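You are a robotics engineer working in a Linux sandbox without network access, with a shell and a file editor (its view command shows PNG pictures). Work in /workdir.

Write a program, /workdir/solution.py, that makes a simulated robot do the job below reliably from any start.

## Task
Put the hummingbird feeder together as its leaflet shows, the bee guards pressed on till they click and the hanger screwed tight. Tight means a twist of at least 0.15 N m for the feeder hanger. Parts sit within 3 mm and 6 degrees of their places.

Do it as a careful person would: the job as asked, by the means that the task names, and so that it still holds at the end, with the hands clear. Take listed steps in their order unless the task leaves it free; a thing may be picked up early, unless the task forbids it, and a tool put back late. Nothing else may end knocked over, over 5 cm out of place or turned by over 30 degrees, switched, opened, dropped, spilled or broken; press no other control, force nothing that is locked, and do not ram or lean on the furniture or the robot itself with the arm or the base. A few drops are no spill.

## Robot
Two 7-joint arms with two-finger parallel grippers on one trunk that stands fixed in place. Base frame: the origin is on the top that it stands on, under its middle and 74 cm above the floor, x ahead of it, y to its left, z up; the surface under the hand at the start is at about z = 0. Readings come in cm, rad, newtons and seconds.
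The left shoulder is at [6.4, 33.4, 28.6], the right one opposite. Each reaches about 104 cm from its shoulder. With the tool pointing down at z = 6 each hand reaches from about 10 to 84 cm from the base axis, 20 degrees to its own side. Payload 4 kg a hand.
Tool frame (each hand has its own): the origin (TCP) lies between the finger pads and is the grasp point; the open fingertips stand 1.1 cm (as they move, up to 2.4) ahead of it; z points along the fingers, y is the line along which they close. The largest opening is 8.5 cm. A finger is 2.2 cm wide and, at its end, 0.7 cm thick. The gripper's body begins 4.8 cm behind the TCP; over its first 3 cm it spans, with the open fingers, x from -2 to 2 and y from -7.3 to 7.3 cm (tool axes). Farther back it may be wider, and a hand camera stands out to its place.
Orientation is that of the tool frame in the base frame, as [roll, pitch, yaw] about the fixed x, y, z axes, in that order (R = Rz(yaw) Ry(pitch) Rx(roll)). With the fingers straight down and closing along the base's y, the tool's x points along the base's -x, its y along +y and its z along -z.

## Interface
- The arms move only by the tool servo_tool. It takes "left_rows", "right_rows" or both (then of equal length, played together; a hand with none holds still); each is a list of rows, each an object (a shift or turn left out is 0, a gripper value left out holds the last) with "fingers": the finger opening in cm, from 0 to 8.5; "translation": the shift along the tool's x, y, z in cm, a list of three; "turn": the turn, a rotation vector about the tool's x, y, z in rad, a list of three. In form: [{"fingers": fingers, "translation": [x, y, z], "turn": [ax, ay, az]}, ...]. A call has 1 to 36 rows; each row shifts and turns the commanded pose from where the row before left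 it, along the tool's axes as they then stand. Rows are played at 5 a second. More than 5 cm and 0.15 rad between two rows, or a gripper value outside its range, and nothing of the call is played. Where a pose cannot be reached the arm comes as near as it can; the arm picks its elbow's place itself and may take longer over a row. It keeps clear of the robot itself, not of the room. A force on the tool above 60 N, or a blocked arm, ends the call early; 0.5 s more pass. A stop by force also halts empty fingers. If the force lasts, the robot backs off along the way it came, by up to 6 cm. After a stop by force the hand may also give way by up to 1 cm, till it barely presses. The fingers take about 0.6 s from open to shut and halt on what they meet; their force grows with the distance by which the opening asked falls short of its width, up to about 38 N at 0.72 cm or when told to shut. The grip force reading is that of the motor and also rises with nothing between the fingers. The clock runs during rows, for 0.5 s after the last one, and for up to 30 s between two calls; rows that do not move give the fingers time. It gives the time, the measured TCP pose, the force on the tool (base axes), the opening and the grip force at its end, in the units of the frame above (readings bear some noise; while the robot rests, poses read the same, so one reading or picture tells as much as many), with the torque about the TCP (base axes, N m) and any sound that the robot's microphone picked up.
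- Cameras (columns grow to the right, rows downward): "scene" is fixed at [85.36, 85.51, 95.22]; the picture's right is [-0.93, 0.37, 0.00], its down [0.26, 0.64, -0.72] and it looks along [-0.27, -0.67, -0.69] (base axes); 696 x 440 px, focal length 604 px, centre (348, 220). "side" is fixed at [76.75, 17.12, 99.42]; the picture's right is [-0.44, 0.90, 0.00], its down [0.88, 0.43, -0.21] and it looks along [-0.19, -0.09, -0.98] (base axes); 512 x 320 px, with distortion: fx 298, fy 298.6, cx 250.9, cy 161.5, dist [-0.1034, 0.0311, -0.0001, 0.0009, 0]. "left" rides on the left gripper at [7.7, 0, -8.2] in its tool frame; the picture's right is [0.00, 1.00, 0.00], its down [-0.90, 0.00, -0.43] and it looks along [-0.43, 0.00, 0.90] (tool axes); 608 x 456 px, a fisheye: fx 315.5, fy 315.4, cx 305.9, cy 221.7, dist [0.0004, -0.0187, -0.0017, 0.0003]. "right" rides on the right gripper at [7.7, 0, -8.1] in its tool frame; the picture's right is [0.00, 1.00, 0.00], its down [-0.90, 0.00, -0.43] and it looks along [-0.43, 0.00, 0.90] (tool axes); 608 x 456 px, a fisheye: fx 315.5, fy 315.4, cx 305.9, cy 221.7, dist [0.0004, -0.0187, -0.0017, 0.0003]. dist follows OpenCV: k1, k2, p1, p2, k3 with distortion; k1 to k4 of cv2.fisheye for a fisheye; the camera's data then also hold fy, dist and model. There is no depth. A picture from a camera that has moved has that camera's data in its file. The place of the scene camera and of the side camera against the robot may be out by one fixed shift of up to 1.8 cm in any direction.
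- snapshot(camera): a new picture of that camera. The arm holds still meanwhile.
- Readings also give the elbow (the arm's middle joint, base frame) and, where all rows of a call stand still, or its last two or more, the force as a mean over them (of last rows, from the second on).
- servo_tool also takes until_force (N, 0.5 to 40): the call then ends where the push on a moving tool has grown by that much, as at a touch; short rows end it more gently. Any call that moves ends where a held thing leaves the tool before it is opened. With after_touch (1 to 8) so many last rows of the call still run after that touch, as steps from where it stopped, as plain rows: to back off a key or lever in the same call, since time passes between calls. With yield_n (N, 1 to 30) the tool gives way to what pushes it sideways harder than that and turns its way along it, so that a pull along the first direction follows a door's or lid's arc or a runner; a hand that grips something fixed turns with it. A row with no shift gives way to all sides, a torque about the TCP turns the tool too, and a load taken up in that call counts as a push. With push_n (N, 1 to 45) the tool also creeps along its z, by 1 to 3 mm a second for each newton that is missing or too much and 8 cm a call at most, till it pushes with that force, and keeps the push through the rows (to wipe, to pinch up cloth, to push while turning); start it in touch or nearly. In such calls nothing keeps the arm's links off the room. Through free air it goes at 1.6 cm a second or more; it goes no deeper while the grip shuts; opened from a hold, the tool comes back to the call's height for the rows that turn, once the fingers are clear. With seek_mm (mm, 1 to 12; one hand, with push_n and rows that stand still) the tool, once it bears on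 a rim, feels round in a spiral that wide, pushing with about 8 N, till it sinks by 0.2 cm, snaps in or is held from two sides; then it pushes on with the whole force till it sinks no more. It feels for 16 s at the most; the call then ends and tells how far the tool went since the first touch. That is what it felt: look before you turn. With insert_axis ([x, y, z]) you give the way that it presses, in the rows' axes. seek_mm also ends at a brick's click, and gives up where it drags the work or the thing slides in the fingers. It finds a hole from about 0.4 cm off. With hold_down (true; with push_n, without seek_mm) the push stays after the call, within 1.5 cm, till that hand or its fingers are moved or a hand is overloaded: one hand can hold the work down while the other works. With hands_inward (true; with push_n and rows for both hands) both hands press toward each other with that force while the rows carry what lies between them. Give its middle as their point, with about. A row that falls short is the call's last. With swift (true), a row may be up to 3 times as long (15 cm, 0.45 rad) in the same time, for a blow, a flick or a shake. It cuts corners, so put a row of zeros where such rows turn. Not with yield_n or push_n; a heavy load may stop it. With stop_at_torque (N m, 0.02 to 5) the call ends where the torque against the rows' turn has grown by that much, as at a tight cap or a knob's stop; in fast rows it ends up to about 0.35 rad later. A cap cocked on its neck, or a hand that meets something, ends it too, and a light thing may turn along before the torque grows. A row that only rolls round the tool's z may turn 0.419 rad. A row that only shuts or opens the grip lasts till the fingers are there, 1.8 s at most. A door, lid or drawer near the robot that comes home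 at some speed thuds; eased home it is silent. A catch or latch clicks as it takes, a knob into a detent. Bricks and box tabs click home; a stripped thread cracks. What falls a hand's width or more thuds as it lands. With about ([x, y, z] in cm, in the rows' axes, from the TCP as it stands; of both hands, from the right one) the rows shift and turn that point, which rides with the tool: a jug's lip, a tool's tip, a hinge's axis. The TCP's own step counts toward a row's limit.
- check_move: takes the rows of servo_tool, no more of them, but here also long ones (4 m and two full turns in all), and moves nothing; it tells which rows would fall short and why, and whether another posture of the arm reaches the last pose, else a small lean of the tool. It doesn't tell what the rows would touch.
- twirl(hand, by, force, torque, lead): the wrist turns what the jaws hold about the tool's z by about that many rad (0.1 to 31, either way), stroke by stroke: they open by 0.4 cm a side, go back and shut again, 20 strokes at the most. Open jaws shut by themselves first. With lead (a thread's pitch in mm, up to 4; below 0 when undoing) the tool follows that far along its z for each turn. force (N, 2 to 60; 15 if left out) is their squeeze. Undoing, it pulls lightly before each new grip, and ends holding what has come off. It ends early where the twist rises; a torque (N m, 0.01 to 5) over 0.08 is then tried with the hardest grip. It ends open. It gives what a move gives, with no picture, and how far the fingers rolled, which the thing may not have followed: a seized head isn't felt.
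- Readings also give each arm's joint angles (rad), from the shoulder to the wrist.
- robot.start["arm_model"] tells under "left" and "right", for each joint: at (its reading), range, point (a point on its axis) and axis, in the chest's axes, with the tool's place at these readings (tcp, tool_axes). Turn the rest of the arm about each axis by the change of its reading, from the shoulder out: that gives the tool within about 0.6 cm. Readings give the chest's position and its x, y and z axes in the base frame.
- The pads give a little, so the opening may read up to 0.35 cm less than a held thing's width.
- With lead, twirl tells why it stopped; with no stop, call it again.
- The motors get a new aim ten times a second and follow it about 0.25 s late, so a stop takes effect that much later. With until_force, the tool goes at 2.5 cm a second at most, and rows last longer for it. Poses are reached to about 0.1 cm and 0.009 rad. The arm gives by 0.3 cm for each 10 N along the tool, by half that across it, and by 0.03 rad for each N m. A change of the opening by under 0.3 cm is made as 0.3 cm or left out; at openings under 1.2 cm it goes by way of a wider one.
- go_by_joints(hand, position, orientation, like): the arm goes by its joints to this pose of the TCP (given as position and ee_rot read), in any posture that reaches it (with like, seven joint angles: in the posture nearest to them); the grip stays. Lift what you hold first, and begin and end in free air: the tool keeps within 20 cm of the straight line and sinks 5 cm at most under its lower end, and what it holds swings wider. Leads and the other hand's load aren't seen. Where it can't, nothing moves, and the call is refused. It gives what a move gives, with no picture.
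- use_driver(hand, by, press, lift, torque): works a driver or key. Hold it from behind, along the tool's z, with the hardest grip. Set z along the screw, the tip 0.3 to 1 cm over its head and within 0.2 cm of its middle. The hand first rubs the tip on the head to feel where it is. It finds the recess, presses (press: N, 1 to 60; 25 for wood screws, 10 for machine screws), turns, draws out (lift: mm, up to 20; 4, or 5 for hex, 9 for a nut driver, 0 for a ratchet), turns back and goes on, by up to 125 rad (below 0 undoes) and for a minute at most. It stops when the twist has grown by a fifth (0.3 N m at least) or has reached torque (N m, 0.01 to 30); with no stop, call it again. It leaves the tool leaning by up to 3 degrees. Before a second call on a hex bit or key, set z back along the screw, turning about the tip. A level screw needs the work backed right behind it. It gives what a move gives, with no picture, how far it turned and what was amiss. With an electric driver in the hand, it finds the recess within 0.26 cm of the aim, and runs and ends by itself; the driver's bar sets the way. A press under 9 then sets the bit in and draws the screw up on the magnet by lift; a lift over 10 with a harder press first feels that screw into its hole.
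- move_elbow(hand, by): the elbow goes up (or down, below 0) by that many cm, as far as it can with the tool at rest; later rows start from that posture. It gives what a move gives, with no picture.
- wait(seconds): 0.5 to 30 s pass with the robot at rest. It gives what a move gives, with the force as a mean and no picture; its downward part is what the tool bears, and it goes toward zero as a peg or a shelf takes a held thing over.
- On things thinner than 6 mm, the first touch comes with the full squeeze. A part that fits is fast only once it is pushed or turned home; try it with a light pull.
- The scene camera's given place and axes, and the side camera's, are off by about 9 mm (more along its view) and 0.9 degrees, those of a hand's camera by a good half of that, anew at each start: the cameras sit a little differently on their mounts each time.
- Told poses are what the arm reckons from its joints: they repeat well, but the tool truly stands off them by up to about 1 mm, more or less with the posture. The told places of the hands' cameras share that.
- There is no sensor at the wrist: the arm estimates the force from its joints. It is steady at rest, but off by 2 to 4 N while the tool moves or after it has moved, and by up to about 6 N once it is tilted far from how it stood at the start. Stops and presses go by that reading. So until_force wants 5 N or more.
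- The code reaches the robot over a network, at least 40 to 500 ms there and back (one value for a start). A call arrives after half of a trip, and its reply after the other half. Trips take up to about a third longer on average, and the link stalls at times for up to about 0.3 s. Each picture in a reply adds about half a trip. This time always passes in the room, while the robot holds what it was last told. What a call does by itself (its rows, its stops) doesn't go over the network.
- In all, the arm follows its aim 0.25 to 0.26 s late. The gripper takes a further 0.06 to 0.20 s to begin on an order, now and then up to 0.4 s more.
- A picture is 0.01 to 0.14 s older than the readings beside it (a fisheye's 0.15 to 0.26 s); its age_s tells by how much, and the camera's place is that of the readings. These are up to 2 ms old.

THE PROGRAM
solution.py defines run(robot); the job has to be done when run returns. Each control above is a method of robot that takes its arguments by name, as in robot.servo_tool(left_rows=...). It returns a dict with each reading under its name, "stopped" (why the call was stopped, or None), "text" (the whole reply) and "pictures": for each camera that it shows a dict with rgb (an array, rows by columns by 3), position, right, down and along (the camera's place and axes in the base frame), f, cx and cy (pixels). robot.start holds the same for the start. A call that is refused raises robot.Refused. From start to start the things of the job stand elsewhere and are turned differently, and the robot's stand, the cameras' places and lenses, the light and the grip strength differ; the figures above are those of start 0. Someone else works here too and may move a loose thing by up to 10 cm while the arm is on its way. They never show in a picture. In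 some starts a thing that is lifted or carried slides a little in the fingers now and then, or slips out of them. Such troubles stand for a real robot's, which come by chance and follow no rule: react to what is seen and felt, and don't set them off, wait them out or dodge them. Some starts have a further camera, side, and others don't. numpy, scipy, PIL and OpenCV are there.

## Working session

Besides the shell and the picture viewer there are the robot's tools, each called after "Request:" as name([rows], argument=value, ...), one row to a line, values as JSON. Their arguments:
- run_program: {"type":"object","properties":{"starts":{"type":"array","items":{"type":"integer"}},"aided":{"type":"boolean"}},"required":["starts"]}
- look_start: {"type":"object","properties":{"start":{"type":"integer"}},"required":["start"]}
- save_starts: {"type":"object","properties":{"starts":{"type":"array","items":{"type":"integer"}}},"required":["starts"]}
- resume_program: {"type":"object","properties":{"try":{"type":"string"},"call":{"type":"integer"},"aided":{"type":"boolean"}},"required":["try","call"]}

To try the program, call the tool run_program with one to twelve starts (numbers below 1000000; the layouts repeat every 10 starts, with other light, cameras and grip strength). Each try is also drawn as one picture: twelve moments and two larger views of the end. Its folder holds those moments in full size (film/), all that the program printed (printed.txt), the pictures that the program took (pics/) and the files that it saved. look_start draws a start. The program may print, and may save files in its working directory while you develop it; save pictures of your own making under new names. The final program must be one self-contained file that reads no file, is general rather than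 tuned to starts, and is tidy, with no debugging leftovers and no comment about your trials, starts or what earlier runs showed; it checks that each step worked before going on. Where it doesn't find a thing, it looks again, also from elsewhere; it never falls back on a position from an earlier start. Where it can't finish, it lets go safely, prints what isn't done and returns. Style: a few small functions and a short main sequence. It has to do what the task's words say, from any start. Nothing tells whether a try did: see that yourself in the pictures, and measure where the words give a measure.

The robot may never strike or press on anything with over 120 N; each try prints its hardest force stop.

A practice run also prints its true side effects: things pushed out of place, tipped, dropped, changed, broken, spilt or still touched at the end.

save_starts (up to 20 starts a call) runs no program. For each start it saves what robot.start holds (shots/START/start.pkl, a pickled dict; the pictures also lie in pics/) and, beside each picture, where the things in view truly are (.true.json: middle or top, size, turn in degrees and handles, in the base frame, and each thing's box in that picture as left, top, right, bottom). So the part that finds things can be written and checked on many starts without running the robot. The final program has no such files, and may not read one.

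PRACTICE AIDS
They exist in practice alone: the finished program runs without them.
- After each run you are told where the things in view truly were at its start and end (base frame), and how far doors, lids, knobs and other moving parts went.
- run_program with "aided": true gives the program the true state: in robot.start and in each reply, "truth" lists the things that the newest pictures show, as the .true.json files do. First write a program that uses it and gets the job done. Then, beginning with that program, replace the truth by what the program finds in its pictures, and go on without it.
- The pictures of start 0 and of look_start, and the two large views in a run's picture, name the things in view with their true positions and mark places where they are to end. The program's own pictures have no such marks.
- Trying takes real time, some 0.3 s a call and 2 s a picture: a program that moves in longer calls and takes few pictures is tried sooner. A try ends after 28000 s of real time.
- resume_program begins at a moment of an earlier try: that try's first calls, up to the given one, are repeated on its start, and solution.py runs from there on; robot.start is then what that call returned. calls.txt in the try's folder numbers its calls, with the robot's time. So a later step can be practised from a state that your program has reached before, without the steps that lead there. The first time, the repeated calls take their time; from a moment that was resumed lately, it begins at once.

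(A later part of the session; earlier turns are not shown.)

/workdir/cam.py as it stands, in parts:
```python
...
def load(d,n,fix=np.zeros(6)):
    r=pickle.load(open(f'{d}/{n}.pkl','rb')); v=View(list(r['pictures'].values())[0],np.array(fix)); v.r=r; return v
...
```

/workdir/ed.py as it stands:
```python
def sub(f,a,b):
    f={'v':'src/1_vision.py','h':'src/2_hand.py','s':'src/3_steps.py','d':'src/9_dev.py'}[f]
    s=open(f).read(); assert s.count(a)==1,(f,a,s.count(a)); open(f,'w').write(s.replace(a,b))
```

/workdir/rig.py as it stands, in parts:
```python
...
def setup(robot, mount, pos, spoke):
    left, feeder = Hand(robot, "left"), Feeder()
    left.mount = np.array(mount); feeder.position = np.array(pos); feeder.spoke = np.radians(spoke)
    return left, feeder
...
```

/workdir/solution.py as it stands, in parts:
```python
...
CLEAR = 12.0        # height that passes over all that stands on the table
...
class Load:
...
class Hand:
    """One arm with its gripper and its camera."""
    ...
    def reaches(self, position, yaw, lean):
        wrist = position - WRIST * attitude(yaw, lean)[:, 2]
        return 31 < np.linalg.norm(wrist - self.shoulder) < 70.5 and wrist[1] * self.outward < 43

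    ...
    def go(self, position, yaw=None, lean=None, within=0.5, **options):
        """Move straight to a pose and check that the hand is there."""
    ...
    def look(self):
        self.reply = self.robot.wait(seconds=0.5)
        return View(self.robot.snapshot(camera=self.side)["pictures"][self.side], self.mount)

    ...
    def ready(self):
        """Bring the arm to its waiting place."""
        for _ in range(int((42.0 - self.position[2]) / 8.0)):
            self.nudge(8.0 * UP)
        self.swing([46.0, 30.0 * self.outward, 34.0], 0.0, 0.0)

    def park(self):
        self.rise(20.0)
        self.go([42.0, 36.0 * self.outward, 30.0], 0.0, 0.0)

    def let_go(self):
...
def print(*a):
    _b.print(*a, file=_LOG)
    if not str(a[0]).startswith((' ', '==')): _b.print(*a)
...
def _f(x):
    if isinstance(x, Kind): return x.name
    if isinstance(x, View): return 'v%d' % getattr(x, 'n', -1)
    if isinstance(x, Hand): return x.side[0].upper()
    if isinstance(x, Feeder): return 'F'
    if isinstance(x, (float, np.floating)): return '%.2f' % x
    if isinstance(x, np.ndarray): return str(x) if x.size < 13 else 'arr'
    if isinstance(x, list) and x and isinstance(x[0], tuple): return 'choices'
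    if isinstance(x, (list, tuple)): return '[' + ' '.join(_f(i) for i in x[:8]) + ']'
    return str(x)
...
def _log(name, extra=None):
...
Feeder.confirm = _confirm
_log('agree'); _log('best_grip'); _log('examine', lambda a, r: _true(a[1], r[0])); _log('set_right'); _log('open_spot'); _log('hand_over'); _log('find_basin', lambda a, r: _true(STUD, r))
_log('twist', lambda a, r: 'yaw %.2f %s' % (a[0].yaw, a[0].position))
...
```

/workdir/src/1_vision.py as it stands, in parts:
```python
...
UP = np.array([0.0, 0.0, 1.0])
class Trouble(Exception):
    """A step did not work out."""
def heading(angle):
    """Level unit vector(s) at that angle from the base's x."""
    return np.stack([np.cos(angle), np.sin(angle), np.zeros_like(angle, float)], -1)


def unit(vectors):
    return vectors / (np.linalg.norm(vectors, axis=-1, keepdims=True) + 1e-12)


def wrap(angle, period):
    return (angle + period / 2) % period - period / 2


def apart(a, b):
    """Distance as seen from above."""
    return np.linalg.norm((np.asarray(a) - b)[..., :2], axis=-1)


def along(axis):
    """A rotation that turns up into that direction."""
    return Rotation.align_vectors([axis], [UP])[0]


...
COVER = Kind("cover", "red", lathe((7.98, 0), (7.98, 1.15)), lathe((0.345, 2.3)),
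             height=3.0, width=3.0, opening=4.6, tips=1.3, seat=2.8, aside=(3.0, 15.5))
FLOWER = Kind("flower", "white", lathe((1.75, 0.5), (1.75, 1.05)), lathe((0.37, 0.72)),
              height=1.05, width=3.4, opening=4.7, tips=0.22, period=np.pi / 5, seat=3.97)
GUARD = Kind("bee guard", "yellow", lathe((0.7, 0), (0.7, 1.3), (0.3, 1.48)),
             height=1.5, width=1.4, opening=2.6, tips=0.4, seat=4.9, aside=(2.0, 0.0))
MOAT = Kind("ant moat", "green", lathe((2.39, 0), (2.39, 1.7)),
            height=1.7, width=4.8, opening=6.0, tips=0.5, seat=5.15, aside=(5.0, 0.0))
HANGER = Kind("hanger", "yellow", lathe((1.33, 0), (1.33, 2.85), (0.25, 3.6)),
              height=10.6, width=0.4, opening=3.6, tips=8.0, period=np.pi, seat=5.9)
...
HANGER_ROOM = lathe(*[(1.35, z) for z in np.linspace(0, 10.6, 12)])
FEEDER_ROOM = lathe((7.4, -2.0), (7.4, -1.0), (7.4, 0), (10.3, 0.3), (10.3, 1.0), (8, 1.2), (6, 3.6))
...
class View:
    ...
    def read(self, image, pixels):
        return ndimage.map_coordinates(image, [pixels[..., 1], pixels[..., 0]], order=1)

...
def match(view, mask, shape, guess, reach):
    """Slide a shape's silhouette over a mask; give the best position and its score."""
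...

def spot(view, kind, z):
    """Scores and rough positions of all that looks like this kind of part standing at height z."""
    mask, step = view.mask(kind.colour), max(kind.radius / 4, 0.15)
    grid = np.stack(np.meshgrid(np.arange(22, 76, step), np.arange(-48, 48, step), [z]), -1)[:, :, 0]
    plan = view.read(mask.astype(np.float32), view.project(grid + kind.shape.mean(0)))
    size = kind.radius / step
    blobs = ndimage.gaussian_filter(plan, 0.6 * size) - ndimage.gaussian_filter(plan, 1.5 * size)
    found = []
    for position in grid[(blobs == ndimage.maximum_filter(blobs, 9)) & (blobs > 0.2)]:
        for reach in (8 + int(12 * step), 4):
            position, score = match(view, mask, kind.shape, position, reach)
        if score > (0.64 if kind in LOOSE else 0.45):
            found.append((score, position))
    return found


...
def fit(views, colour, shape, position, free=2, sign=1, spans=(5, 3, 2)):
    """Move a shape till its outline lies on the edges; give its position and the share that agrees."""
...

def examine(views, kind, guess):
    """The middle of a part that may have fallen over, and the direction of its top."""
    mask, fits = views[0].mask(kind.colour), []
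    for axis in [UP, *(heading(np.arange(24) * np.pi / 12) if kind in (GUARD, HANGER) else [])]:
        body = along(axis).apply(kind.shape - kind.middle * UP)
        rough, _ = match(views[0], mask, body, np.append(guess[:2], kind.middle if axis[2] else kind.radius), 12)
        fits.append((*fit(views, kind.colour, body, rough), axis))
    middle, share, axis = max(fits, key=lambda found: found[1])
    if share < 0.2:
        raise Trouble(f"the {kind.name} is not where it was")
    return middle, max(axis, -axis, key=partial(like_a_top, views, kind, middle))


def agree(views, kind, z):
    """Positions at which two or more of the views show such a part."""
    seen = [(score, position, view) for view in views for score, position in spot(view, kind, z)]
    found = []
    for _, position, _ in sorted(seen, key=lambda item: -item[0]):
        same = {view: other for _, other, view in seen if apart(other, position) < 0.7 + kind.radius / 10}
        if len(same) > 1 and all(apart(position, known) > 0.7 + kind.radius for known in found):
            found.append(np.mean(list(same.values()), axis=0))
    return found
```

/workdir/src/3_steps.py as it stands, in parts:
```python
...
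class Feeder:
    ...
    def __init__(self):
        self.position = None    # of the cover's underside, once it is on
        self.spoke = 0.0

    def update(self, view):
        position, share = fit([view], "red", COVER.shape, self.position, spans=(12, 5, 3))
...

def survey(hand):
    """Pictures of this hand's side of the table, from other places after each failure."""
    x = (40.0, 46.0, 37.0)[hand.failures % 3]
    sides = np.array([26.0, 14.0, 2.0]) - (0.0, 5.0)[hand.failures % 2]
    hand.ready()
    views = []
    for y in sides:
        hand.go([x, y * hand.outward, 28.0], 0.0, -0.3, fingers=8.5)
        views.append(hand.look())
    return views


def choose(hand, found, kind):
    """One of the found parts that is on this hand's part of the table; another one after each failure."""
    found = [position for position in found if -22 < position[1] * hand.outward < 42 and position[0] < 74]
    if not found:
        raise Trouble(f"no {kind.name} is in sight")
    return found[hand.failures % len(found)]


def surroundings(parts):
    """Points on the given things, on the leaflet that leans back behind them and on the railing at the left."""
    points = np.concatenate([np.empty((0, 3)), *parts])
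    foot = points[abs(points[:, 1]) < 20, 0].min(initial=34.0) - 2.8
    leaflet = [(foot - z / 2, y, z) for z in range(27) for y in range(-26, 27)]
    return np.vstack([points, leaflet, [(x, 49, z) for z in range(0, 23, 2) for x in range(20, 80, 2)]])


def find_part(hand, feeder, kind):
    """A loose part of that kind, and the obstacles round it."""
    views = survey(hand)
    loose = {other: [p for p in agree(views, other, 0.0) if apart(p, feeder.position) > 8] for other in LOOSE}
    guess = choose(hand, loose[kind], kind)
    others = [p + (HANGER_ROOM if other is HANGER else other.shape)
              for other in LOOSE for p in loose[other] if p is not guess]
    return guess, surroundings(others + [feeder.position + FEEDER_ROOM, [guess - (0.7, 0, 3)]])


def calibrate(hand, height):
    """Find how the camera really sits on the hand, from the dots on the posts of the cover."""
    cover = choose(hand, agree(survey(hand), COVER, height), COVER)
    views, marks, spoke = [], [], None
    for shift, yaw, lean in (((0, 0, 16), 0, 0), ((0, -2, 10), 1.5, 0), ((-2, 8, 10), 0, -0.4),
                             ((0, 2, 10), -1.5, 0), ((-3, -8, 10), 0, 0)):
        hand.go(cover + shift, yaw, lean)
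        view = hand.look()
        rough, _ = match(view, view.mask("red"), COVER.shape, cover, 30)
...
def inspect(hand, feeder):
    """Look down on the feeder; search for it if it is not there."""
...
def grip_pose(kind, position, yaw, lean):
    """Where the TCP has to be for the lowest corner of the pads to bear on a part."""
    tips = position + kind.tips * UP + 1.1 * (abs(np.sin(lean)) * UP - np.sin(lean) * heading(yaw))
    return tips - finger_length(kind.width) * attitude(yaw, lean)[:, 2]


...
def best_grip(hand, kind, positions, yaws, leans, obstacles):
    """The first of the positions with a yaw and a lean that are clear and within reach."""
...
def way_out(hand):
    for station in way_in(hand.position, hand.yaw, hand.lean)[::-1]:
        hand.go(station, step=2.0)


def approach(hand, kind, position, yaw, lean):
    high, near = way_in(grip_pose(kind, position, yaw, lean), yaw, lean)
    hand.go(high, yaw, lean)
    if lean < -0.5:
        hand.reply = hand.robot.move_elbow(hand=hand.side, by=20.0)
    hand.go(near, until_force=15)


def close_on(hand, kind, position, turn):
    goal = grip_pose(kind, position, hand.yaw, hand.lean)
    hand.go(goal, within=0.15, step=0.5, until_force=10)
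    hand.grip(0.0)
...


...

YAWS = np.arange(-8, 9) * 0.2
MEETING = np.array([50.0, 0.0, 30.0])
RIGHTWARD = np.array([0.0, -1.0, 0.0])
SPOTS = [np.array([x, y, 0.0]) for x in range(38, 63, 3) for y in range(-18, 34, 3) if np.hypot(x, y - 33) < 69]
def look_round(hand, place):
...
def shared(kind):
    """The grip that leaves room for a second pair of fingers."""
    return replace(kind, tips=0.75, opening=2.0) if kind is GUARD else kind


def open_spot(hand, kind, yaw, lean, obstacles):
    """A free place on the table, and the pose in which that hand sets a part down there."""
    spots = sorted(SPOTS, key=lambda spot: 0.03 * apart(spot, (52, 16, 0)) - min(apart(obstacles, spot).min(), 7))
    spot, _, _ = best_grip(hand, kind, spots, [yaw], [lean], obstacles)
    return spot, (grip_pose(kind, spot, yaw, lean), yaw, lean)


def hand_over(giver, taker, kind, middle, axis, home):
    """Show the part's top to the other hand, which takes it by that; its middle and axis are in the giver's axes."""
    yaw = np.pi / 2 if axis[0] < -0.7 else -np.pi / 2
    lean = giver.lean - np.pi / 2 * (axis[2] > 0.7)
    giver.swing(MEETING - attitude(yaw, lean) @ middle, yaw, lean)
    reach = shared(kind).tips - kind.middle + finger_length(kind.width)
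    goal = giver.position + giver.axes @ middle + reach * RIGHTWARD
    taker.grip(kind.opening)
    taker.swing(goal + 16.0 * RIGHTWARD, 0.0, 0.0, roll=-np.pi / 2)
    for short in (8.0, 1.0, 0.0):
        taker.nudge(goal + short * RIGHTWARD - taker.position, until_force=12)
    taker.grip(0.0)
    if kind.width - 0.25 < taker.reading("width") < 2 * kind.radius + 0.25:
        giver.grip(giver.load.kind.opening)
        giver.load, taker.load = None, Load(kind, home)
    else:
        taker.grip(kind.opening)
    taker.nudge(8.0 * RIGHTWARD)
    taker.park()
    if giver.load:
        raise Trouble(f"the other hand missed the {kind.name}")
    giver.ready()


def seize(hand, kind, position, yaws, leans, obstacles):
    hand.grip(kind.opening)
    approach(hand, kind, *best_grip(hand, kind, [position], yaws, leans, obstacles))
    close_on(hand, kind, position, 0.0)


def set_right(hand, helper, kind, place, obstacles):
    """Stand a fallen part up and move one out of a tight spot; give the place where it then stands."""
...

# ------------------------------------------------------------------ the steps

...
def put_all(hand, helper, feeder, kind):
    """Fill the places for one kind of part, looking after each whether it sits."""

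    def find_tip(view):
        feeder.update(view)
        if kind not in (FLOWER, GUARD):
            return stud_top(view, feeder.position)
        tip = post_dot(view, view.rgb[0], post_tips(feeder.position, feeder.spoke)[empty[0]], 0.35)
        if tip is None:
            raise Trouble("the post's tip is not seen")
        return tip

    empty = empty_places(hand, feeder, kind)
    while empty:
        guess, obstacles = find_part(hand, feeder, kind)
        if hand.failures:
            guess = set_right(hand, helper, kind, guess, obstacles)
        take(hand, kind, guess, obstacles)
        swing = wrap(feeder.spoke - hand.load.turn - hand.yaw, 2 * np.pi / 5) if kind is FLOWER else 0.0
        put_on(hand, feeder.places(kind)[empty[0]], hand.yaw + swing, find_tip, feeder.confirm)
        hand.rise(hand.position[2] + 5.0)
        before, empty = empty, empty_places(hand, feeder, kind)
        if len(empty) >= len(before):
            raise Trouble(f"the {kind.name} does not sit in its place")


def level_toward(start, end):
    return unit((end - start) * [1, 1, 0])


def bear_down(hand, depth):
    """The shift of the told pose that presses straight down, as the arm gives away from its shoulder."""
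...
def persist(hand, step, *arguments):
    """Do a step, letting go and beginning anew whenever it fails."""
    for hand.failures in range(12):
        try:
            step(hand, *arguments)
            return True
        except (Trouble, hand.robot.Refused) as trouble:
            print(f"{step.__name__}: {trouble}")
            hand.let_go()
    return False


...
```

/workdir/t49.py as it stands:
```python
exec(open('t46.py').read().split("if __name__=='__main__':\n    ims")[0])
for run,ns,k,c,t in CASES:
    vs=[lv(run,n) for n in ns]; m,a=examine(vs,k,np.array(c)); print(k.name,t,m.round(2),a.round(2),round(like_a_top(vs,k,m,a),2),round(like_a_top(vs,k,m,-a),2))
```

```bash
cd /workdir && cat > e12.py <<'E'
exec(open('ed.py').read())
s=open('src/1_vision.py').read()
a=s.index('def examine'); b=s.index('def agree')
s=s[:a]+'''def examine(views, kind, guess):
    """The middle of a part that may have fallen over, and the direction of its top."""
    mask = views[0].mask(kind.colour)

    def locate(axis):
        body = along(axis).apply(kind.shape - kind.middle * UP)
        rough, _ = match(views[0], mask, body, np.append(guess[:2], kind.middle if axis[2] else kind.radius), 12)
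        return *fit(views, kind.colour, body, rough), axis

    lying = heading(np.arange(24) * np.pi / 12) if kind in (GUARD, HANGER) else []
    middle, share, axis = max(map(locate, [UP, *lying]), key=lambda found: found[1])
    if share < 0.2:
        raise Trouble(f"the {kind.name} is not where it was")
    top = max(axis, -axis, key=partial(like_a_top, views, kind, middle))
    return middle if top[2] else locate(top)[0], top


'''+s[b:]
open('src/1_vision.py','w').write(s)
sub('v','def spot(view, kind, z):','def spot(view, kind, z, least):')
sub('v','np.arange(22, 76, step), np.arange(-48, 48, step)','np.arange(22, 75, step), np.arange(-46, 44, step)')
sub('v','if score > (0.64 if kind in LOOSE else 0.45):','if score > least:')
sub('v','def agree(views, kind, z):','def agree(views, kind, z, least=0.45):')
sub('v','spot(view, kind, z)]','spot(view, kind, z, least)]')
s=open('src/3_steps.py').read()
a=s.index('def survey'); b=s.index('def surroundings')
s=s[:a]+'''def survey(hand):
    """Pictures of this hand's side of the table, from other and more places after failures."""
    x = (40.0, 46.0, 37.0)[hand.failures % 3]
    sides = np.array([26.0, 14.0, 2.0, -10.0][:3 + (hand.failures > 1)]) - (0.0, 5.0)[hand.failures % 2]
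    hand.ready()
    views = []
    for y in sides:
        hand.go([x, y * hand.outward, 28.0], 0.0, -0.3, fingers=8.5)
        views.append(hand.look())
    return views


def choose(hand, found, kind):
    """One of the found parts that the hand can reach; another one after each failure."""
    found = [position for position in found if hand.reaches(position + CLEAR * UP, 0.0, -0.25)]
    if not found:
        raise Trouble(f"no {kind.name} is in sight")
    return found[hand.failures % len(found)]


'''+s[b:]
a=s.index('def find_part'); b=s.index('def calibrate')
s=s[:a]+'''def find_part(hand, feeder, kind):
    """A loose part of that kind, if need be one half hidden by the perch ring, and the obstacles round it."""
    views = survey(hand)
    loose = {other: [p for p in agree(views, other, 0.0, 0.64) if apart(p, feeder.position) > 8] for other in LOOSE}
    if hand.failures and not loose[kind]:
        loose[kind] = [p for p in agree(views, kind, 0.0, 0.38) if 7.8 < apart(p, feeder.position) < 14]
    guess = choose(hand, loose[kind], kind)
    others = [p + (HANGER_ROOM if other is HANGER else other.shape)
              for other in LOOSE for p in loose[other] if p is not guess]
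    return guess, surroundings(others + [feeder.position + FEEDER_ROOM], guess[0] - kind.radius)


'''+s[b:]
a=s.index('def seize'); b=s.index('# ------------------------------------------------------------------ the steps')
s=s[:a]+'''def set_upright(hand, helper, kind, place, obstacles):
    """Stand a part up if it has fallen over; give the place where it then stands."""
    for _ in range(4):
        middle, axis = examine(look_round(hand, place), kind, place)
        place = middle * [1, 1, 0]
        if axis[2] > 0:
            return place
        if axis[2] < 0:
            grip, yaws, leans = shared(kind), np.arange(-8, 9) * 0.2, [0.2, 0.4]
        else:
            grip = replace(kind, tips=0.2, opening=2 * kind.radius + 1.3, width=2 * kind.radius)
            place, yaws, leans = place - 1.15 * axis, [wrap(np.arctan2(axis[1], axis[0]), np.pi)], [0.0, 0.3, -0.3]
        hand.grip(grip.opening)
        approach(hand, grip, *best_grip(hand, grip, [place], yaws, leans, obstacles))
        close_on(hand, grip, place, 0.0)
        in_hand = (middle - hand.position) @ hand.axes, axis @ hand.axes
        way_out(hand)
        spots = sorted(SPOTS, key=lambda spot: 0.03 * apart(spot, (52, 16, 0)) - min(apart(obstacles, spot).min(), 7))
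        place, _, _ = best_grip(helper, kind, spots, [0.0], [0.0], obstacles)
        try:
            hand_over(hand, helper, shared(kind), *in_hand, place)
        finally:
            helper.let_go()
            helper.park()
    raise Trouble(f"the {kind.name} does not stand upright")


def uncover(hand, feeder, place):
    """Slide the feeder, held by the cover's hub, a little way off a part that lies under its perch ring."""
    inspect(hand, feeder)
    shift = 4.5 * level_toward(place, feeder.position) - feeder.slid
    hand.grip(COVER.opening)
    approach(hand, COVER, feeder.position, wrap(feeder.spoke, np.pi / 2), 0.0)
    close_on(hand, COVER, feeder.position, 0.0)
    hand.load = None
    hand.go(hand.position + shift, step=0.4, until_force=20)
    feeder.position, feeder.slid = feeder.position + shift, feeder.slid + shift
    hand.grip(COVER.opening)
    inspect(hand, feeder)


'''+s[b:]
a=s.index('def open_spot'); b=s.index('def hand_over')
s=s[:a]+s[b:]
open('src/3_steps.py','w').write(s)
sub('s','YAWS = np.arange(-8, 9) * 0.2\n','')
sub('s','def hand_over(giver, taker, kind, middle, axis, home):','def hand_over(giver, taker, kind, middle, axis, spot):')
sub('s','shared(kind).tips - kind.middle','kind.tips - kind.middle')
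sub('s','Load(kind, home)','Load(kind, (grip_pose(kind, spot, 0.0, 0.0), 0.0, 0.0))')
sub('s','''    if lean < -0.5:
        hand.reply = hand.robot.move_elbow(hand=hand.side, by=20.0)
''','')
sub('s','''def surroundings(parts):''','''def surroundings(parts, nearest=34.0):''')
sub('s','.min(initial=34.0) - 2.8','.min(initial=min(nearest, 34.0)) - 2.8')
sub('s','''        self.spoke = 0.0
''','''        self.spoke = 0.0
        self.slid = np.zeros(3)
''')
sub('s','''        if hand.failures:
            guess = set_right(hand, helper, kind, guess, obstacles)
''','''        if hand.failures and apart(guess, feeder.position) < 11.8:
            uncover(hand, feeder, guess)
            guess, obstacles = find_part(hand, feeder, kind)
        if hand.failures:
            guess = set_upright(hand, helper, kind, guess, obstacles)
''')
sub('s','''def level_toward(start, end):
    return unit((end - start) * [1, 1, 0])


''','')
sub('v','''def along(axis):''','''def level_toward(start, end):
    return unit((end - start) * [1, 1, 0])


def along(axis):''')
sub('s','range(12):\n        try','range(16):\n        try')
sub('d',"_log('set_right'); _log('open_spot')","_log('set_upright'); _log('uncover')")
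sub('d',"if isinstance(x, list) and x and isinstance(x[0], tuple): return 'choices'","if isinstance(x, list) and len(x) > 20: return 'many'")
E
python3 e12.py; ./build.sh; python3 t49.py | cut -c1-70; python3 - <<'E'
import pickle,numpy as np
for k in range(20):
    s=pickle.load(open(f'/workdir/shots/{k}/start.pkl','rb')); print(k,np.round(s['left_position']),np.round(s['right_position']),end=' | ')
E
cat > rigB.py <<'E'
def run(robot):
    left, feeder = setup(robot, [-0.2509, 0.1477, 0.4076, -0.0056, 0.0059, -0.0002], [48.49, -3.6, 2.8], -23.5)
    right = Hand(robot, 'right'); left.let_go()
    def force(step):
        def w(hand, *a):
            hand.failures += 1
            return step(hand, *a)
        w.__name__ = step.__name__
        return w
    for kind in (FLOWER, GUARD, MOAT):
        print('RESULT', kind.name, persist(left, force(put_all), right, feeder, kind))
    left.park()
E
cat rig.py rigB.py >> solution.py
```

```text
1074 solution.py
bee guard lying [57.88 20.35  0.7 ] [ 1. -0. -0.] 1.1 0.7
flower inv [49.92 18.06  0.52] [-0. -0. -1.] 4.86 -4.86
flower inv [ 38.12 -17.93   0.52] [-0. -0. -1.] 3.63 -3.63
ant moat inv [ 38.02 -17.9    0.85] [-0. -0. -1.] 0.7 0.09
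ant moat up [66.42 41.28  0.85] [0. 0. 1.] 1.2 0.7
hanger lying -x [63.8  19.62  1.33] [-1.  0.  0.] 0.47 0.01
flower up [56.96 22.51  0.52] [0. 0. 1.] 4.82 -4.82
bee guard inv [35.54 38.1   0.74] [-0. -0. -1.] 0.7 0.23
flower up [54.64 10.39  0.52] [0. 0. 1.] 8.59 -8.59
bee guard lying [58.1  21.28  0.7 ] [ 0.87 -0.5   0.  ] 0.7 0.7
ant moat up [57.27 29.01  0.85] [0. 0. 1.] 1.24 0.7
flower up [61.42  9.05  0.52] [0. 0. 1.] 11.79 -11.79
0 [46. 37. 30.] [37. -4. 35.] | 1 [49. 24. 32.] [45. -9. 31.] | 2 [38. 26. 34.] [ 50. -34.  24.] | 3 [46. 28. 32.] [ 45. -10.  25.] | 4 [46. 29. 32.] [ 44. -13.  28.] | 5 [38. 26. 35.] [ 44. -13.  33.] | 6 [45. 31. 29.] [46. -6. 29.] | 7 [45. 37. 32.] [45. -8. 34.] | 8 [42. 19. 33.] [ 44. -13.  26.] | 9 [48. 26. 27.] [45. -8. 25.] | 10 [45. 31. 35.] [45. -9. 26.] | 11 [46. 29. 28.] [37. -8. 35.] | 12 [46. 29. 29.] [ 50. -34.  24.] | 13 [43. 34. 33.] [ 44. -14.  35.] | 14 [46. 29. 30.] [ 44. -14.  26.] | 15 [56. 41. 25.] [54. -9. 27.] | 16 [40. 23. 34.] [45. -9. 29.] | 17 [44. 32. 26.] [ 44. -13.  26.] | 18 [40. 23. 32.] [ 45. -11.  32.] | 19 [47. 28. 34.] [ 43. -16.  26.] | 
```

Request:
resume_program(try="030_start40", call=304, aided=true)

```text
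start 40: the program ran to its end; ended at 1788 s after 888 calls; force stops 0; side effects: none; picture: runs/031_start40/film.png
truly, at the start (base frame, cm): nectar basin middle [48.4, -3.8, 3.4], turned 78.0 degrees; feeder cover middle [52.0, -30.0, 1.5], turned 67.0 degrees; feeder flower middle [61.4, 9.2, 0.5], turned 98.0 degrees; feeder flower middle [54.7, 10.4, 0.5], turned 92.0 degrees; feeder flower middle [47.1, 9.4, 0.5], turned 144.0 degrees; feeder flower middle [48.3, 19.5, 0.5], turned 160.0 degrees; ant moat middle [57.2, 28.9, 0.9], turned 92.0 degrees; bee guard middle [37.3, 3.4, 0.8], turned 86.0 degrees; bee guard middle [39.9, 22.0, 0.8], turned 94.0 degrees; bee guard middle [35.8, 13.3, 0.8], turned 87.0 degrees; bee guard middle [39.1, 14.6, 0.8], turned 77.0 degrees; feeder hanger middle [40.1, 28.3, 5.3], turned 86.0 degrees; feeder leaflet middle [21.2, 2.6, 13.3], turned 96.0 degrees
truly, at the end (base frame, cm): nectar basin middle [51.8, -6.6, 3.4], turned 79.0 degrees; feeder cover middle [51.9, -6.6, 4.3], turned 67.0 degrees; feeder flower middle [53.8, -11.5, 4.5], turned 66.0 degrees; feeder flower middle [56.7, -4.7, 4.5], turned 64.0 degrees; feeder flower middle [47.1, -8.6, 4.5], turned 138.0 degrees; feeder flower middle [50.0, -1.8, 4.5], turned 143.0 degrees; ant moat middle [51.9, -6.6, 6.1], turned 90.0 degrees; bee guard middle [56.7, -4.7, 5.6], turned 86.0 degrees; bee guard middle [49.9, -1.8, 5.6], turned -54.0 degrees; bee guard middle [47.1, -8.5, 5.6], turned 88.0 degrees; bee guard middle [53.8, -11.5, 5.6], turned -17.0 degrees; feeder hanger middle [40.1, 28.3, 5.3], turned 86.0 degrees; pulp cup middle [32.0, -56.2, 3.5], turned 90.0 degrees; juice cup middle [34.5, -66.8, 3.5], turned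 90.0 degrees; juicer auger middle [15.5, -55.8, 3.5], turned 90.0 degrees; feeder leaflet middle [21.2, 2.6, 13.3], turned 96.0 degrees
put_all: the flower has shifted in the fingers
RESULT flower True
put_all: the other hand missed the bee guard
put_all: the other hand missed the bee guard
put_all: the bee guard is not where it was
RESULT bee guard True
RESULT ant moat True
```

```bash
cd /workdir && grep -E "^  !|^[a-zA-Z_=]|examine|hand_over|set_upright|uncover|thud|swing|left the tool" runs/031_start40/log.txt | cut -c1-190 | head -70
```

```text
== 480.2 put_all [R F flower]
  . examine [[v6 v7 v8] flower [54.73 10.56 -0.  ]] -> [[54.58 10.61  0.52] [0. 0. 1.]]  TRUE [54.7, 10.4] z0.0 yaw 92.0 tilt 0
  . set_upright [L R flower [54.73 10.56 -0.  ] arr] -> [54.58 10.61  0.  ] 
  . examine [[v18 v19 v20] flower [48.37 12.84 -0.  ]] -> [[48.27 12.79  0.52] [0. 0. 1.]]  TRUE [48.3, 12.6] z0.0 yaw 149.0 tilt 0
  . set_upright [L R flower [48.37 12.84 -0.  ] arr] -> [48.27 12.79  0.  ] 
  . examine [[v30 v31 v32] flower [61.57  9.21 -0.  ]] -> [[61.32  9.24  0.52] [0. 0. 1.]]  TRUE [61.4, 9.2] z0.0 yaw 98.0 tilt 0
  . set_upright [L R flower [61.57  9.21 -0.  ] arr] -> [61.32  9.24  0.  ] 
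  ! check_hold [L v36 0.20] the flower has shifted in the fingers
put_all: the flower has shifted in the fingers
  . examine [[v43 v44 v45] flower [47.08  9.4  -0.  ]] -> [[46.95  9.35  0.52] [0. 0. 1.]]  TRUE [47.0, 9.3] z0.0 yaw 144.0 tilt 0
  . set_upright [L R flower [47.08  9.4  -0.  ] arr] -> [46.95  9.35  0.  ] 
  . examine [[v56 v57 v58] flower [61.83  9.35  0.  ]] -> [[61.54  9.31  0.52] [0. 0. 1.]]  TRUE [61.7, 9.3] z0.0 yaw 97.0 tilt 0
  . set_upright [L R flower [61.83  9.35  0.  ] arr] -> [61.54  9.31  0.  ] 
RESULT flower True
== 836.7 put_all [R F bee guard]
  . examine [[v69 v70 v71] bee guard [37.27  3.52  0.  ]] -> [[37.32  3.5   0.74] [0. 0. 1.]]  TRUE [37.3, 3.4] z0.0 yaw 86.0 tilt 0
  . set_upright [L R bee guard [37.27  3.52  0.  ] arr] -> [37.32  3.5   0.  ] 
  . examine [[v81 v82 v83] bee guard [58.1  21.32  0.  ]] -> [[58.08 21.29  0.7 ] [ 0.97 -0.26  0.  ]]  TRUE [58.1, 21.2] z-0.2 yaw 67.0 tilt 90
  ! hand_over [L R bee guard [1.16 0.   1.92] [ 1.  0. -0.] [53. 15.  0.]] the other hand missed the bee guard
  ! set_upright [L R bee guard [58.1  21.32  0.  ] arr] the other hand missed the bee guard
put_all: the other hand missed the bee guard
  . examine [[v91 v92 v93] bee guard [62.66 26.48  0.  ]] -> [[62.41 26.53  0.7 ] [-0. -1. -0.]]  TRUE [62.5, 26.4] z-0.4 yaw 121.0 tilt 144
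  ! hand_over [L R bee guard [-1.21 -0.03  1.98] [-1. -0.  0.] [56. 12.  0.]] the other hand missed the bee guard
  ! set_upright [L R bee guard [62.66 26.48  0.  ] arr] the other hand missed the bee guard
put_all: the other hand missed the bee guard
  . examine [[v101 v102 v103] bee guard [49.52 18.17  0.  ]] -> [[49.54 18.03  0.7 ] [ 0.5  -0.87  0.  ]] 
  . hand_over [L R bee guard [1.1  0.02 1.93] [ 1. -0.  0.] [53. 15.  0.]] -> None 
  . examine [[v105 v106 v107] bee guard [53. 15.  0.]] -> [[53.17 15.    0.74] [0. 0. 1.]] 
  . set_upright [L R bee guard [49.52 18.17  0.  ] arr] -> [53.17 15.    0.  ] 
  . examine [[v118 v119 v120] bee guard [62.71 26.32  0.  ]] -> [[62.34 26.12  0.74] [-0. -0. -1.]] 
  . hand_over [L R bee guard [ 0.28 -0.02  2.58] [0.2  0.   0.98] [53. 15.  0.]] -> None 
    > 1332.5 r [53.01 14.95 11.72] F [ 0.4 -0.5  0.2] T [ 0.12 -0.09  0.11] w 0.0 E [ 35. -10.  48.] stopped in row 4 (right hand): the held thing left the tool; the commanded pose is now th
  ! examine [[v122 v123 v124] bee guard [53. 15.  0.]] the bee guard is not where it was
  ! set_upright [L R bee guard [62.71 26.32  0.  ] arr] the bee guard is not where it was
put_all: the bee guard is not where it was
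  . examine [[v131 v132 v133] bee guard [35.79 13.5   0.  ]] -> [[35.8  13.41  0.74] [0. 0. 1.]]  TRUE [35.8, 13.3] z0.0 yaw 87.0 tilt 0
  . set_upright [L R bee guard [35.79 13.5   0.  ] arr] -> [35.8  13.41  0.  ] 
  . uncover [L F [42.06  2.47  0.  ]] -> None 
  . examine [[v150 v151 v152] bee guard [41.98  2.46  0.  ]] -> [[42.12  2.47  0.7 ] [1. 0. 0.]]  TRUE [42.1, 2.4] z-0.3 yaw 87.0 tilt 88
  . hand_over [L R bee guard [ 0.93 -0.01  2.54] [0.96 0.   0.29] [53. 15.  0.]] -> None 
  . examine [[v154 v155 v156] bee guard [53. 15.  0.]] -> [[53.03 14.94  0.74] [0. 0. 1.]]  TRUE [53.0, 14.9] z0.0 yaw -16.0 tilt 0
  . set_upright [L R bee guard [41.98  2.46  0.  ] arr] -> [53.03 14.94  0.  ] 
RESULT bee guard True
== 1628.7 put_all [R F ant moat]
  . examine [[v167 v168 v169] ant moat [ 38.02 -17.93   0.  ]] -> [[ 38.05 -17.99   0.85] [-0. -0. -1.]]  TRUE [38.1, -18.0] z0.0 yaw -1.0 tilt 180
  . hand_over [L R ant moat [0.19 0.04 1.93] [ 0.2  -0.    0.98] [53. 15.  0.]] -> None 
  . examine [[v171 v172 v173] ant moat [53. 15.  0.]] -> [[53.24 15.08  0.85] [0. 0. 1.]]  TRUE [53.2, 15.0] z0.0 yaw 91.0 tilt 0
  . set_upright [L R ant moat [ 38.02 -17.93   0.  ] arr] -> [53.24 15.08  0.  ] 
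RESULT ant moat True
```

```bash
cd /workdir && head -8 runs/031_start40/log.txt | cut -c1-220; grep -n -A12 "examine \[\[v81" runs/031_start40/log.txt | cut -c1-200; grep -n snapshot runs/031_start40/calls.txt | awk '{print $1}' | cut -d: -f1 | sed -n '81,92p' | tr '\n' ' '; awk '$2>895 && $2<1000' runs/031_start40/calls.txt | awk '{printf "%s:%s:%s ",$1,$2,substr($4,1,4)}'
```

```text
  . after let_go v1 [('moat', [38.1, -18.0, 0.9], 180), ('guard', [58.1, 21.2, 0.7], 90), ('guard', [62.5, 26.4, 0.8], 144)]
== 480.2 put_all [R F flower]
  . inspect [L F] -> v2 [48.49 -3.59  2.8 ] spoke -23.5 share 1.00 TRUE [48.5, -3.7] z2.8 yaw 67.0 tilt 0
  . seated v2 flower False score 0.00 off 0.82 
  . seated v2 flower False score 0.00 off 0.53 
  . seated v2 flower False score 0.00 off 0.95 
  . seated v2 flower False score 0.00 off 0.26 
  . agree [[v3 v4 v5] flower 0.00 0.64] -> [[61.56  9.29 -0.  ] [54.73 10.56 -0.  ] [48.37 12.8  -0.  ] [47.06  9.35 -0.  ]] 
144:  . examine [[v81 v82 v83] bee guard [58.1  21.32  0.  ]] -> [[58.08 21.29  0.7 ] [ 0.97 -0.26  0.  ]]  TRUE [58.1, 21.2] z-0.2 yaw 67.0 tilt 90
145-  . best_grip [L bee guard [[56.97 21.59  0.  ]] [-0.26] [0.00 0.30 -0.30] arr] -> [[56.97 21.59  0.  ] -0.26 0.00] 
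146-  . best_grip [R bee guard many [0.00] [0.00] arr] -> [[53. 15.  0.] 0.00 0.00] 
147-  ! hand_over [L R bee guard [1.16 0.   1.92] [ 1.  0. -0.] [53. 15.  0.]] the other hand missed the bee guard
148-  . after let_go v84 [('moat', [38.1, -18.0, 0.9], 180), ('guard', [49.5, 18.0, 0.7], 90), ('guard', [62.5, 26.4, 0.8], 144)]
149-  ! set_upright [L R bee guard [58.1  21.32  0.  ] arr] the other hand missed the bee guard
150-put_all: the other hand missed the bee guard
151-  . after let_go v85 [('moat', [38.1, -18.0, 0.9], 180), ('guard', [49.5, 18.0, 0.7], 90), ('guard', [62.5, 26.4, 0.8], 144)]
152-  . inspect [L F] -> v86 [48.51 -3.65  2.8 ] spoke -23.7 share 0.99 TRUE [48.6, -3.7] z2.8 yaw 66.0 tilt 0
153-  . seated v86 bee guard True score 0.99 off 0.07  TRUE [53.4, -1.8] z4.9 yaw 85.0 tilt 0
154-  . seated v86 bee guard False score 0.00 off 0.92 
155-  . seated v86 bee guard False score 0.00 off 1.01 
156-  . seated v86 bee guard False score 0.00 off 0.89 
398 404 409 415 421 424 427 432 435 438 441 445 623:895.9:serv 624:896.7:serv 625:898.8:serv 626:899.9:wait 627:900.0:snap 628:901.1:serv 629:902.1:serv 630:903.0:serv 631:904.6:serv 632:905.7:wait 633:905.8:snap 634:907.0:serv 635:908.0:serv 636:910.7:go_b 637:912.4:serv 638:913.6:wait 639:913.7:snap 640:916.0:serv 641:917.1:wait 642:917.2:snap 643:918.7:serv 644:919.8:wait 645:920.0:snap 646:922.3:serv 647:925.7:go_b 648:928.5:serv 649:929.6:wait 650:929.7:snap 651:932.0:serv 652:933.1:wait 653:933.2:snap 654:936.1:serv 655:937.2:wait 656:937.3:snap 657:940.6:serv 658:942.0:serv 659:946.1:serv 660:948.3:serv 661:949.3:serv 662:950.4:serv 663:952.0:serv 664:955.1:go_b 665:957.1:serv 666:960.8:go_b 667:964.6:serv 668:968.0:serv 669:969.1:serv 670:970.4:serv 671:971.6:serv 672:972.6:serv 673:975.6:serv 674:976.8:wait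 675:977.8:serv 676:978.8:serv 677:980.0:wait 678:980.1:snap 679:981.2:serv 680:982.3:wait 681:983.8:serv 682:984.8:serv 683:985.9:wait 684:986.0:snap 685:989.1:serv 686:990.3:wait 687:990.4:snap 688:991.7:serv 689:992.7:serv 690:995.6:go_b 691:997.0:serv 692:998.1:wait 693:998.2:snap 
```

```bash
cd /workdir && cat build.sh && wc -l src/* && cat src/2_hand.py
```

```text
#!/bin/bash
cd /workdir
if [ "$1" = final ]; then cat src/[0-8]*.py > solution.py; else cat src/[0-9]*.py > solution.py; fi
python3 -c "import ast;ast.parse(open('solution.py').read())" && wc -l solution.py
  330 src/1_vision.py
  152 src/2_hand.py
  495 src/3_steps.py
   97 src/9_dev.py
 1074 total


# ------------------------------------------------------------------ the hands

CLEAR = 12.0        # height that passes over all that stands on the table
WRIST = 31.0        # from the wrist's middle to the TCP
READY_JOINTS = [0.0, 0.4, 0.0, 1.4, 0.0, 1.35, 0.0]


def attitude(yaw, lean):
    """Tool axes with the fingers down, the camera toward yaw and the body leaning that way."""
    return Rotation.from_euler("xyz", [np.pi, lean, yaw]).as_matrix()


def finger_length(opening):
    """How far the fingertips stand ahead of the TCP."""
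    return np.interp(opening, [1.4, 3.0, 3.6, 4.8, 8.5], [2.45, 2.38, 2.33, 2.15, 1.1])


@dataclass
class Load:
    """What a hand holds, where it can be set down and how it sits in the fingers."""
    kind: Kind
    home: tuple                 # position, yaw and lean of the hand for setting it down
    offset: np.ndarray = None
    turn: float = 0.0


class Hand:
    """One arm with its gripper and its camera."""

    def __init__(self, robot, side):
        self.robot, self.side, self.reply = robot, side, robot.start
        self.outward = 1.0 if side == "left" else -1.0
        self.shoulder = np.array([6.4, 33.4 * self.outward, 28.6])
        _, self.lean, self.yaw = self.reading("ee_rot")
        self.mount = np.zeros(6)
        self.load = None
        self.failures = 0
        self.clicked = False

    def reading(self, name):
        return np.array(self.reply[f"{self.side}_{name}"], float)

    @property
    def position(self):
        return self.reading("position")

    @property
    def axes(self):
        return Rotation.from_euler("xyz", self.reading("ee_rot")).as_matrix()

    def servo(self, rows, **options):
        self.reply = self.robot.servo_tool(**{f"{self.side}_rows": rows}, **options)
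        self.clicked |= "snap" in str(self.reply.get("heard"))

    def rows_to(self, position, yaw, lean, step):
        roll, pitch, now = self.reading("ee_rot")
        start = np.append(self.position, [roll % (2 * np.pi), pitch, self.yaw + wrap(now - self.yaw, 2 * np.pi)])
        goal = np.append(position, [np.pi, lean, yaw])
        count = 1 + int(max(np.linalg.norm((goal - start)[:3]) / step, np.abs(goal - start)[3:].sum() / 0.14))
        poses = np.linspace(start, goal, count + 1)
        turns = Rotation.from_euler("xyz", poses[:, 3:])
        return [{"translation": shift.tolist(), "turn": turn.tolist()} for shift, turn in zip(
            turns[:-1].inv().apply(np.diff(poses[:, :3], axis=0)), (turns[:-1].inv() * turns[1:]).as_rotvec())]

    def reaches(self, position, yaw, lean):
        wrist = position - WRIST * attitude(yaw, lean)[:, 2]
        return 31 < np.linalg.norm(wrist - self.shoulder) < 70.5 and wrist[1] * self.outward < 43

    def slide(self, position, yaw=None, lean=None, step=4.0, fingers=None, **options):
        """Move straight toward a pose, as far as it goes."""
        yaw, lean = self.yaw if yaw is None else yaw, self.lean if lean is None else lean
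        rows = self.rows_to(position, yaw, lean, step)
        self.yaw, self.lean = yaw, lean
        if fingers is not None:
            rows[0]["fingers"] = fingers
        for first in range(0, len(rows), 36):
            self.servo(rows[first:first + 36], **options)
            if self.reply["stopped"]:
                break

    def go(self, position, yaw=None, lean=None, within=0.5, **options):
        """Move straight to a pose and check that the hand is there."""
        for _ in range(3):
            self.slide(position, yaw, lean, **options)
            if self.reply["stopped"]:
                raise Trouble(f"the {self.side} hand was stopped: {self.reply['stopped']}")
            miss = np.linalg.norm(self.position - position)
            askew = Rotation.from_matrix(self.axes.T @ attitude(self.yaw, self.lean)).magnitude()
            if miss < within and askew < 0.02:
                return
        if miss > max(within, 0.25) or askew > 0.04:
            raise Trouble(f"the {self.side} hand does not reach there")

    def feel_down(self, position):
        """Sink gently to a place, or onto what is in the way; a first touch may be the reading's noise."""
        for _ in range(2):
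            self.slide(position - 0.2 * UP, step=0.25, until_force=6)
            if self.position[2] < position[2] + 0.25:
                break

    def nudge(self, shift, **options):
        """Shift the pose that the arm is told, whether or not the hand can follow."""
        self.servo([{"translation": (shift @ self.axes / 2).tolist()}] * 2, **options)

    def roll(self, angle, step, **options):
        """Turn about the fingers, clockwise as seen from above."""
        count = 1 + int(abs(angle) / step)
        self.servo([{"turn": [0.0, 0.0, angle / count]}] * count, **options)
        self.yaw += wrap(self.reading("ee_rot")[2] - self.yaw + angle / 2, 2 * np.pi) - angle / 2

    def rise(self, z):
        if self.position[2] < z:
            self.go(np.append(self.position[:2], z))

    def grip(self, opening):
        self.servo([{"fingers": opening}])

    def look(self):
        self.reply = self.robot.wait(seconds=0.5)
        return View(self.robot.snapshot(camera=self.side)["pictures"][self.side], self.mount)

    def swing(self, position, yaw, lean, roll=np.pi):
        """Go through free air to a pose, in the posture that the arm works from."""
        self.reply = self.robot.go_by_joints(hand=self.side, position=list(map(float, position)),
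                                             orientation=[roll, float(lean), float(yaw)], like=READY_JOINTS)
        self.yaw, self.lean = yaw, lean

    def ready(self):
        """Bring the arm to its waiting place."""
        for _ in range(int((42.0 - self.position[2]) / 8.0)):
            self.nudge(8.0 * UP)
        self.swing([46.0, 30.0 * self.outward, 34.0], 0.0, 0.0)

    def park(self):
        self.rise(20.0)
        self.go([42.0, 36.0 * self.outward, 30.0], 0.0, 0.0)

    def let_go(self):
        """Set down what the fingers still hold, and get clear."""
        load, self.load = self.load, None
        self.reply = self.robot.wait(seconds=0.5)
        if load and self.reading("width") > load.kind.width - 0.25:
            home, yaw, lean = load.home
            if apart(self.position, home) > 1:
                self.slide(np.append(self.position[:2], max(self.position[2], home[2] + CLEAR)))
                self.slide(home + CLEAR * UP, yaw, lean)
            self.slide(home + UP, step=1.0, until_force=10)
            self.feel_down(home)
        self.grip(load.kind.opening if load else float(np.clip(self.reading("width"), HANGER.opening, 8.5)))
        self.slide(np.append(self.position[:2], 24.0))
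```

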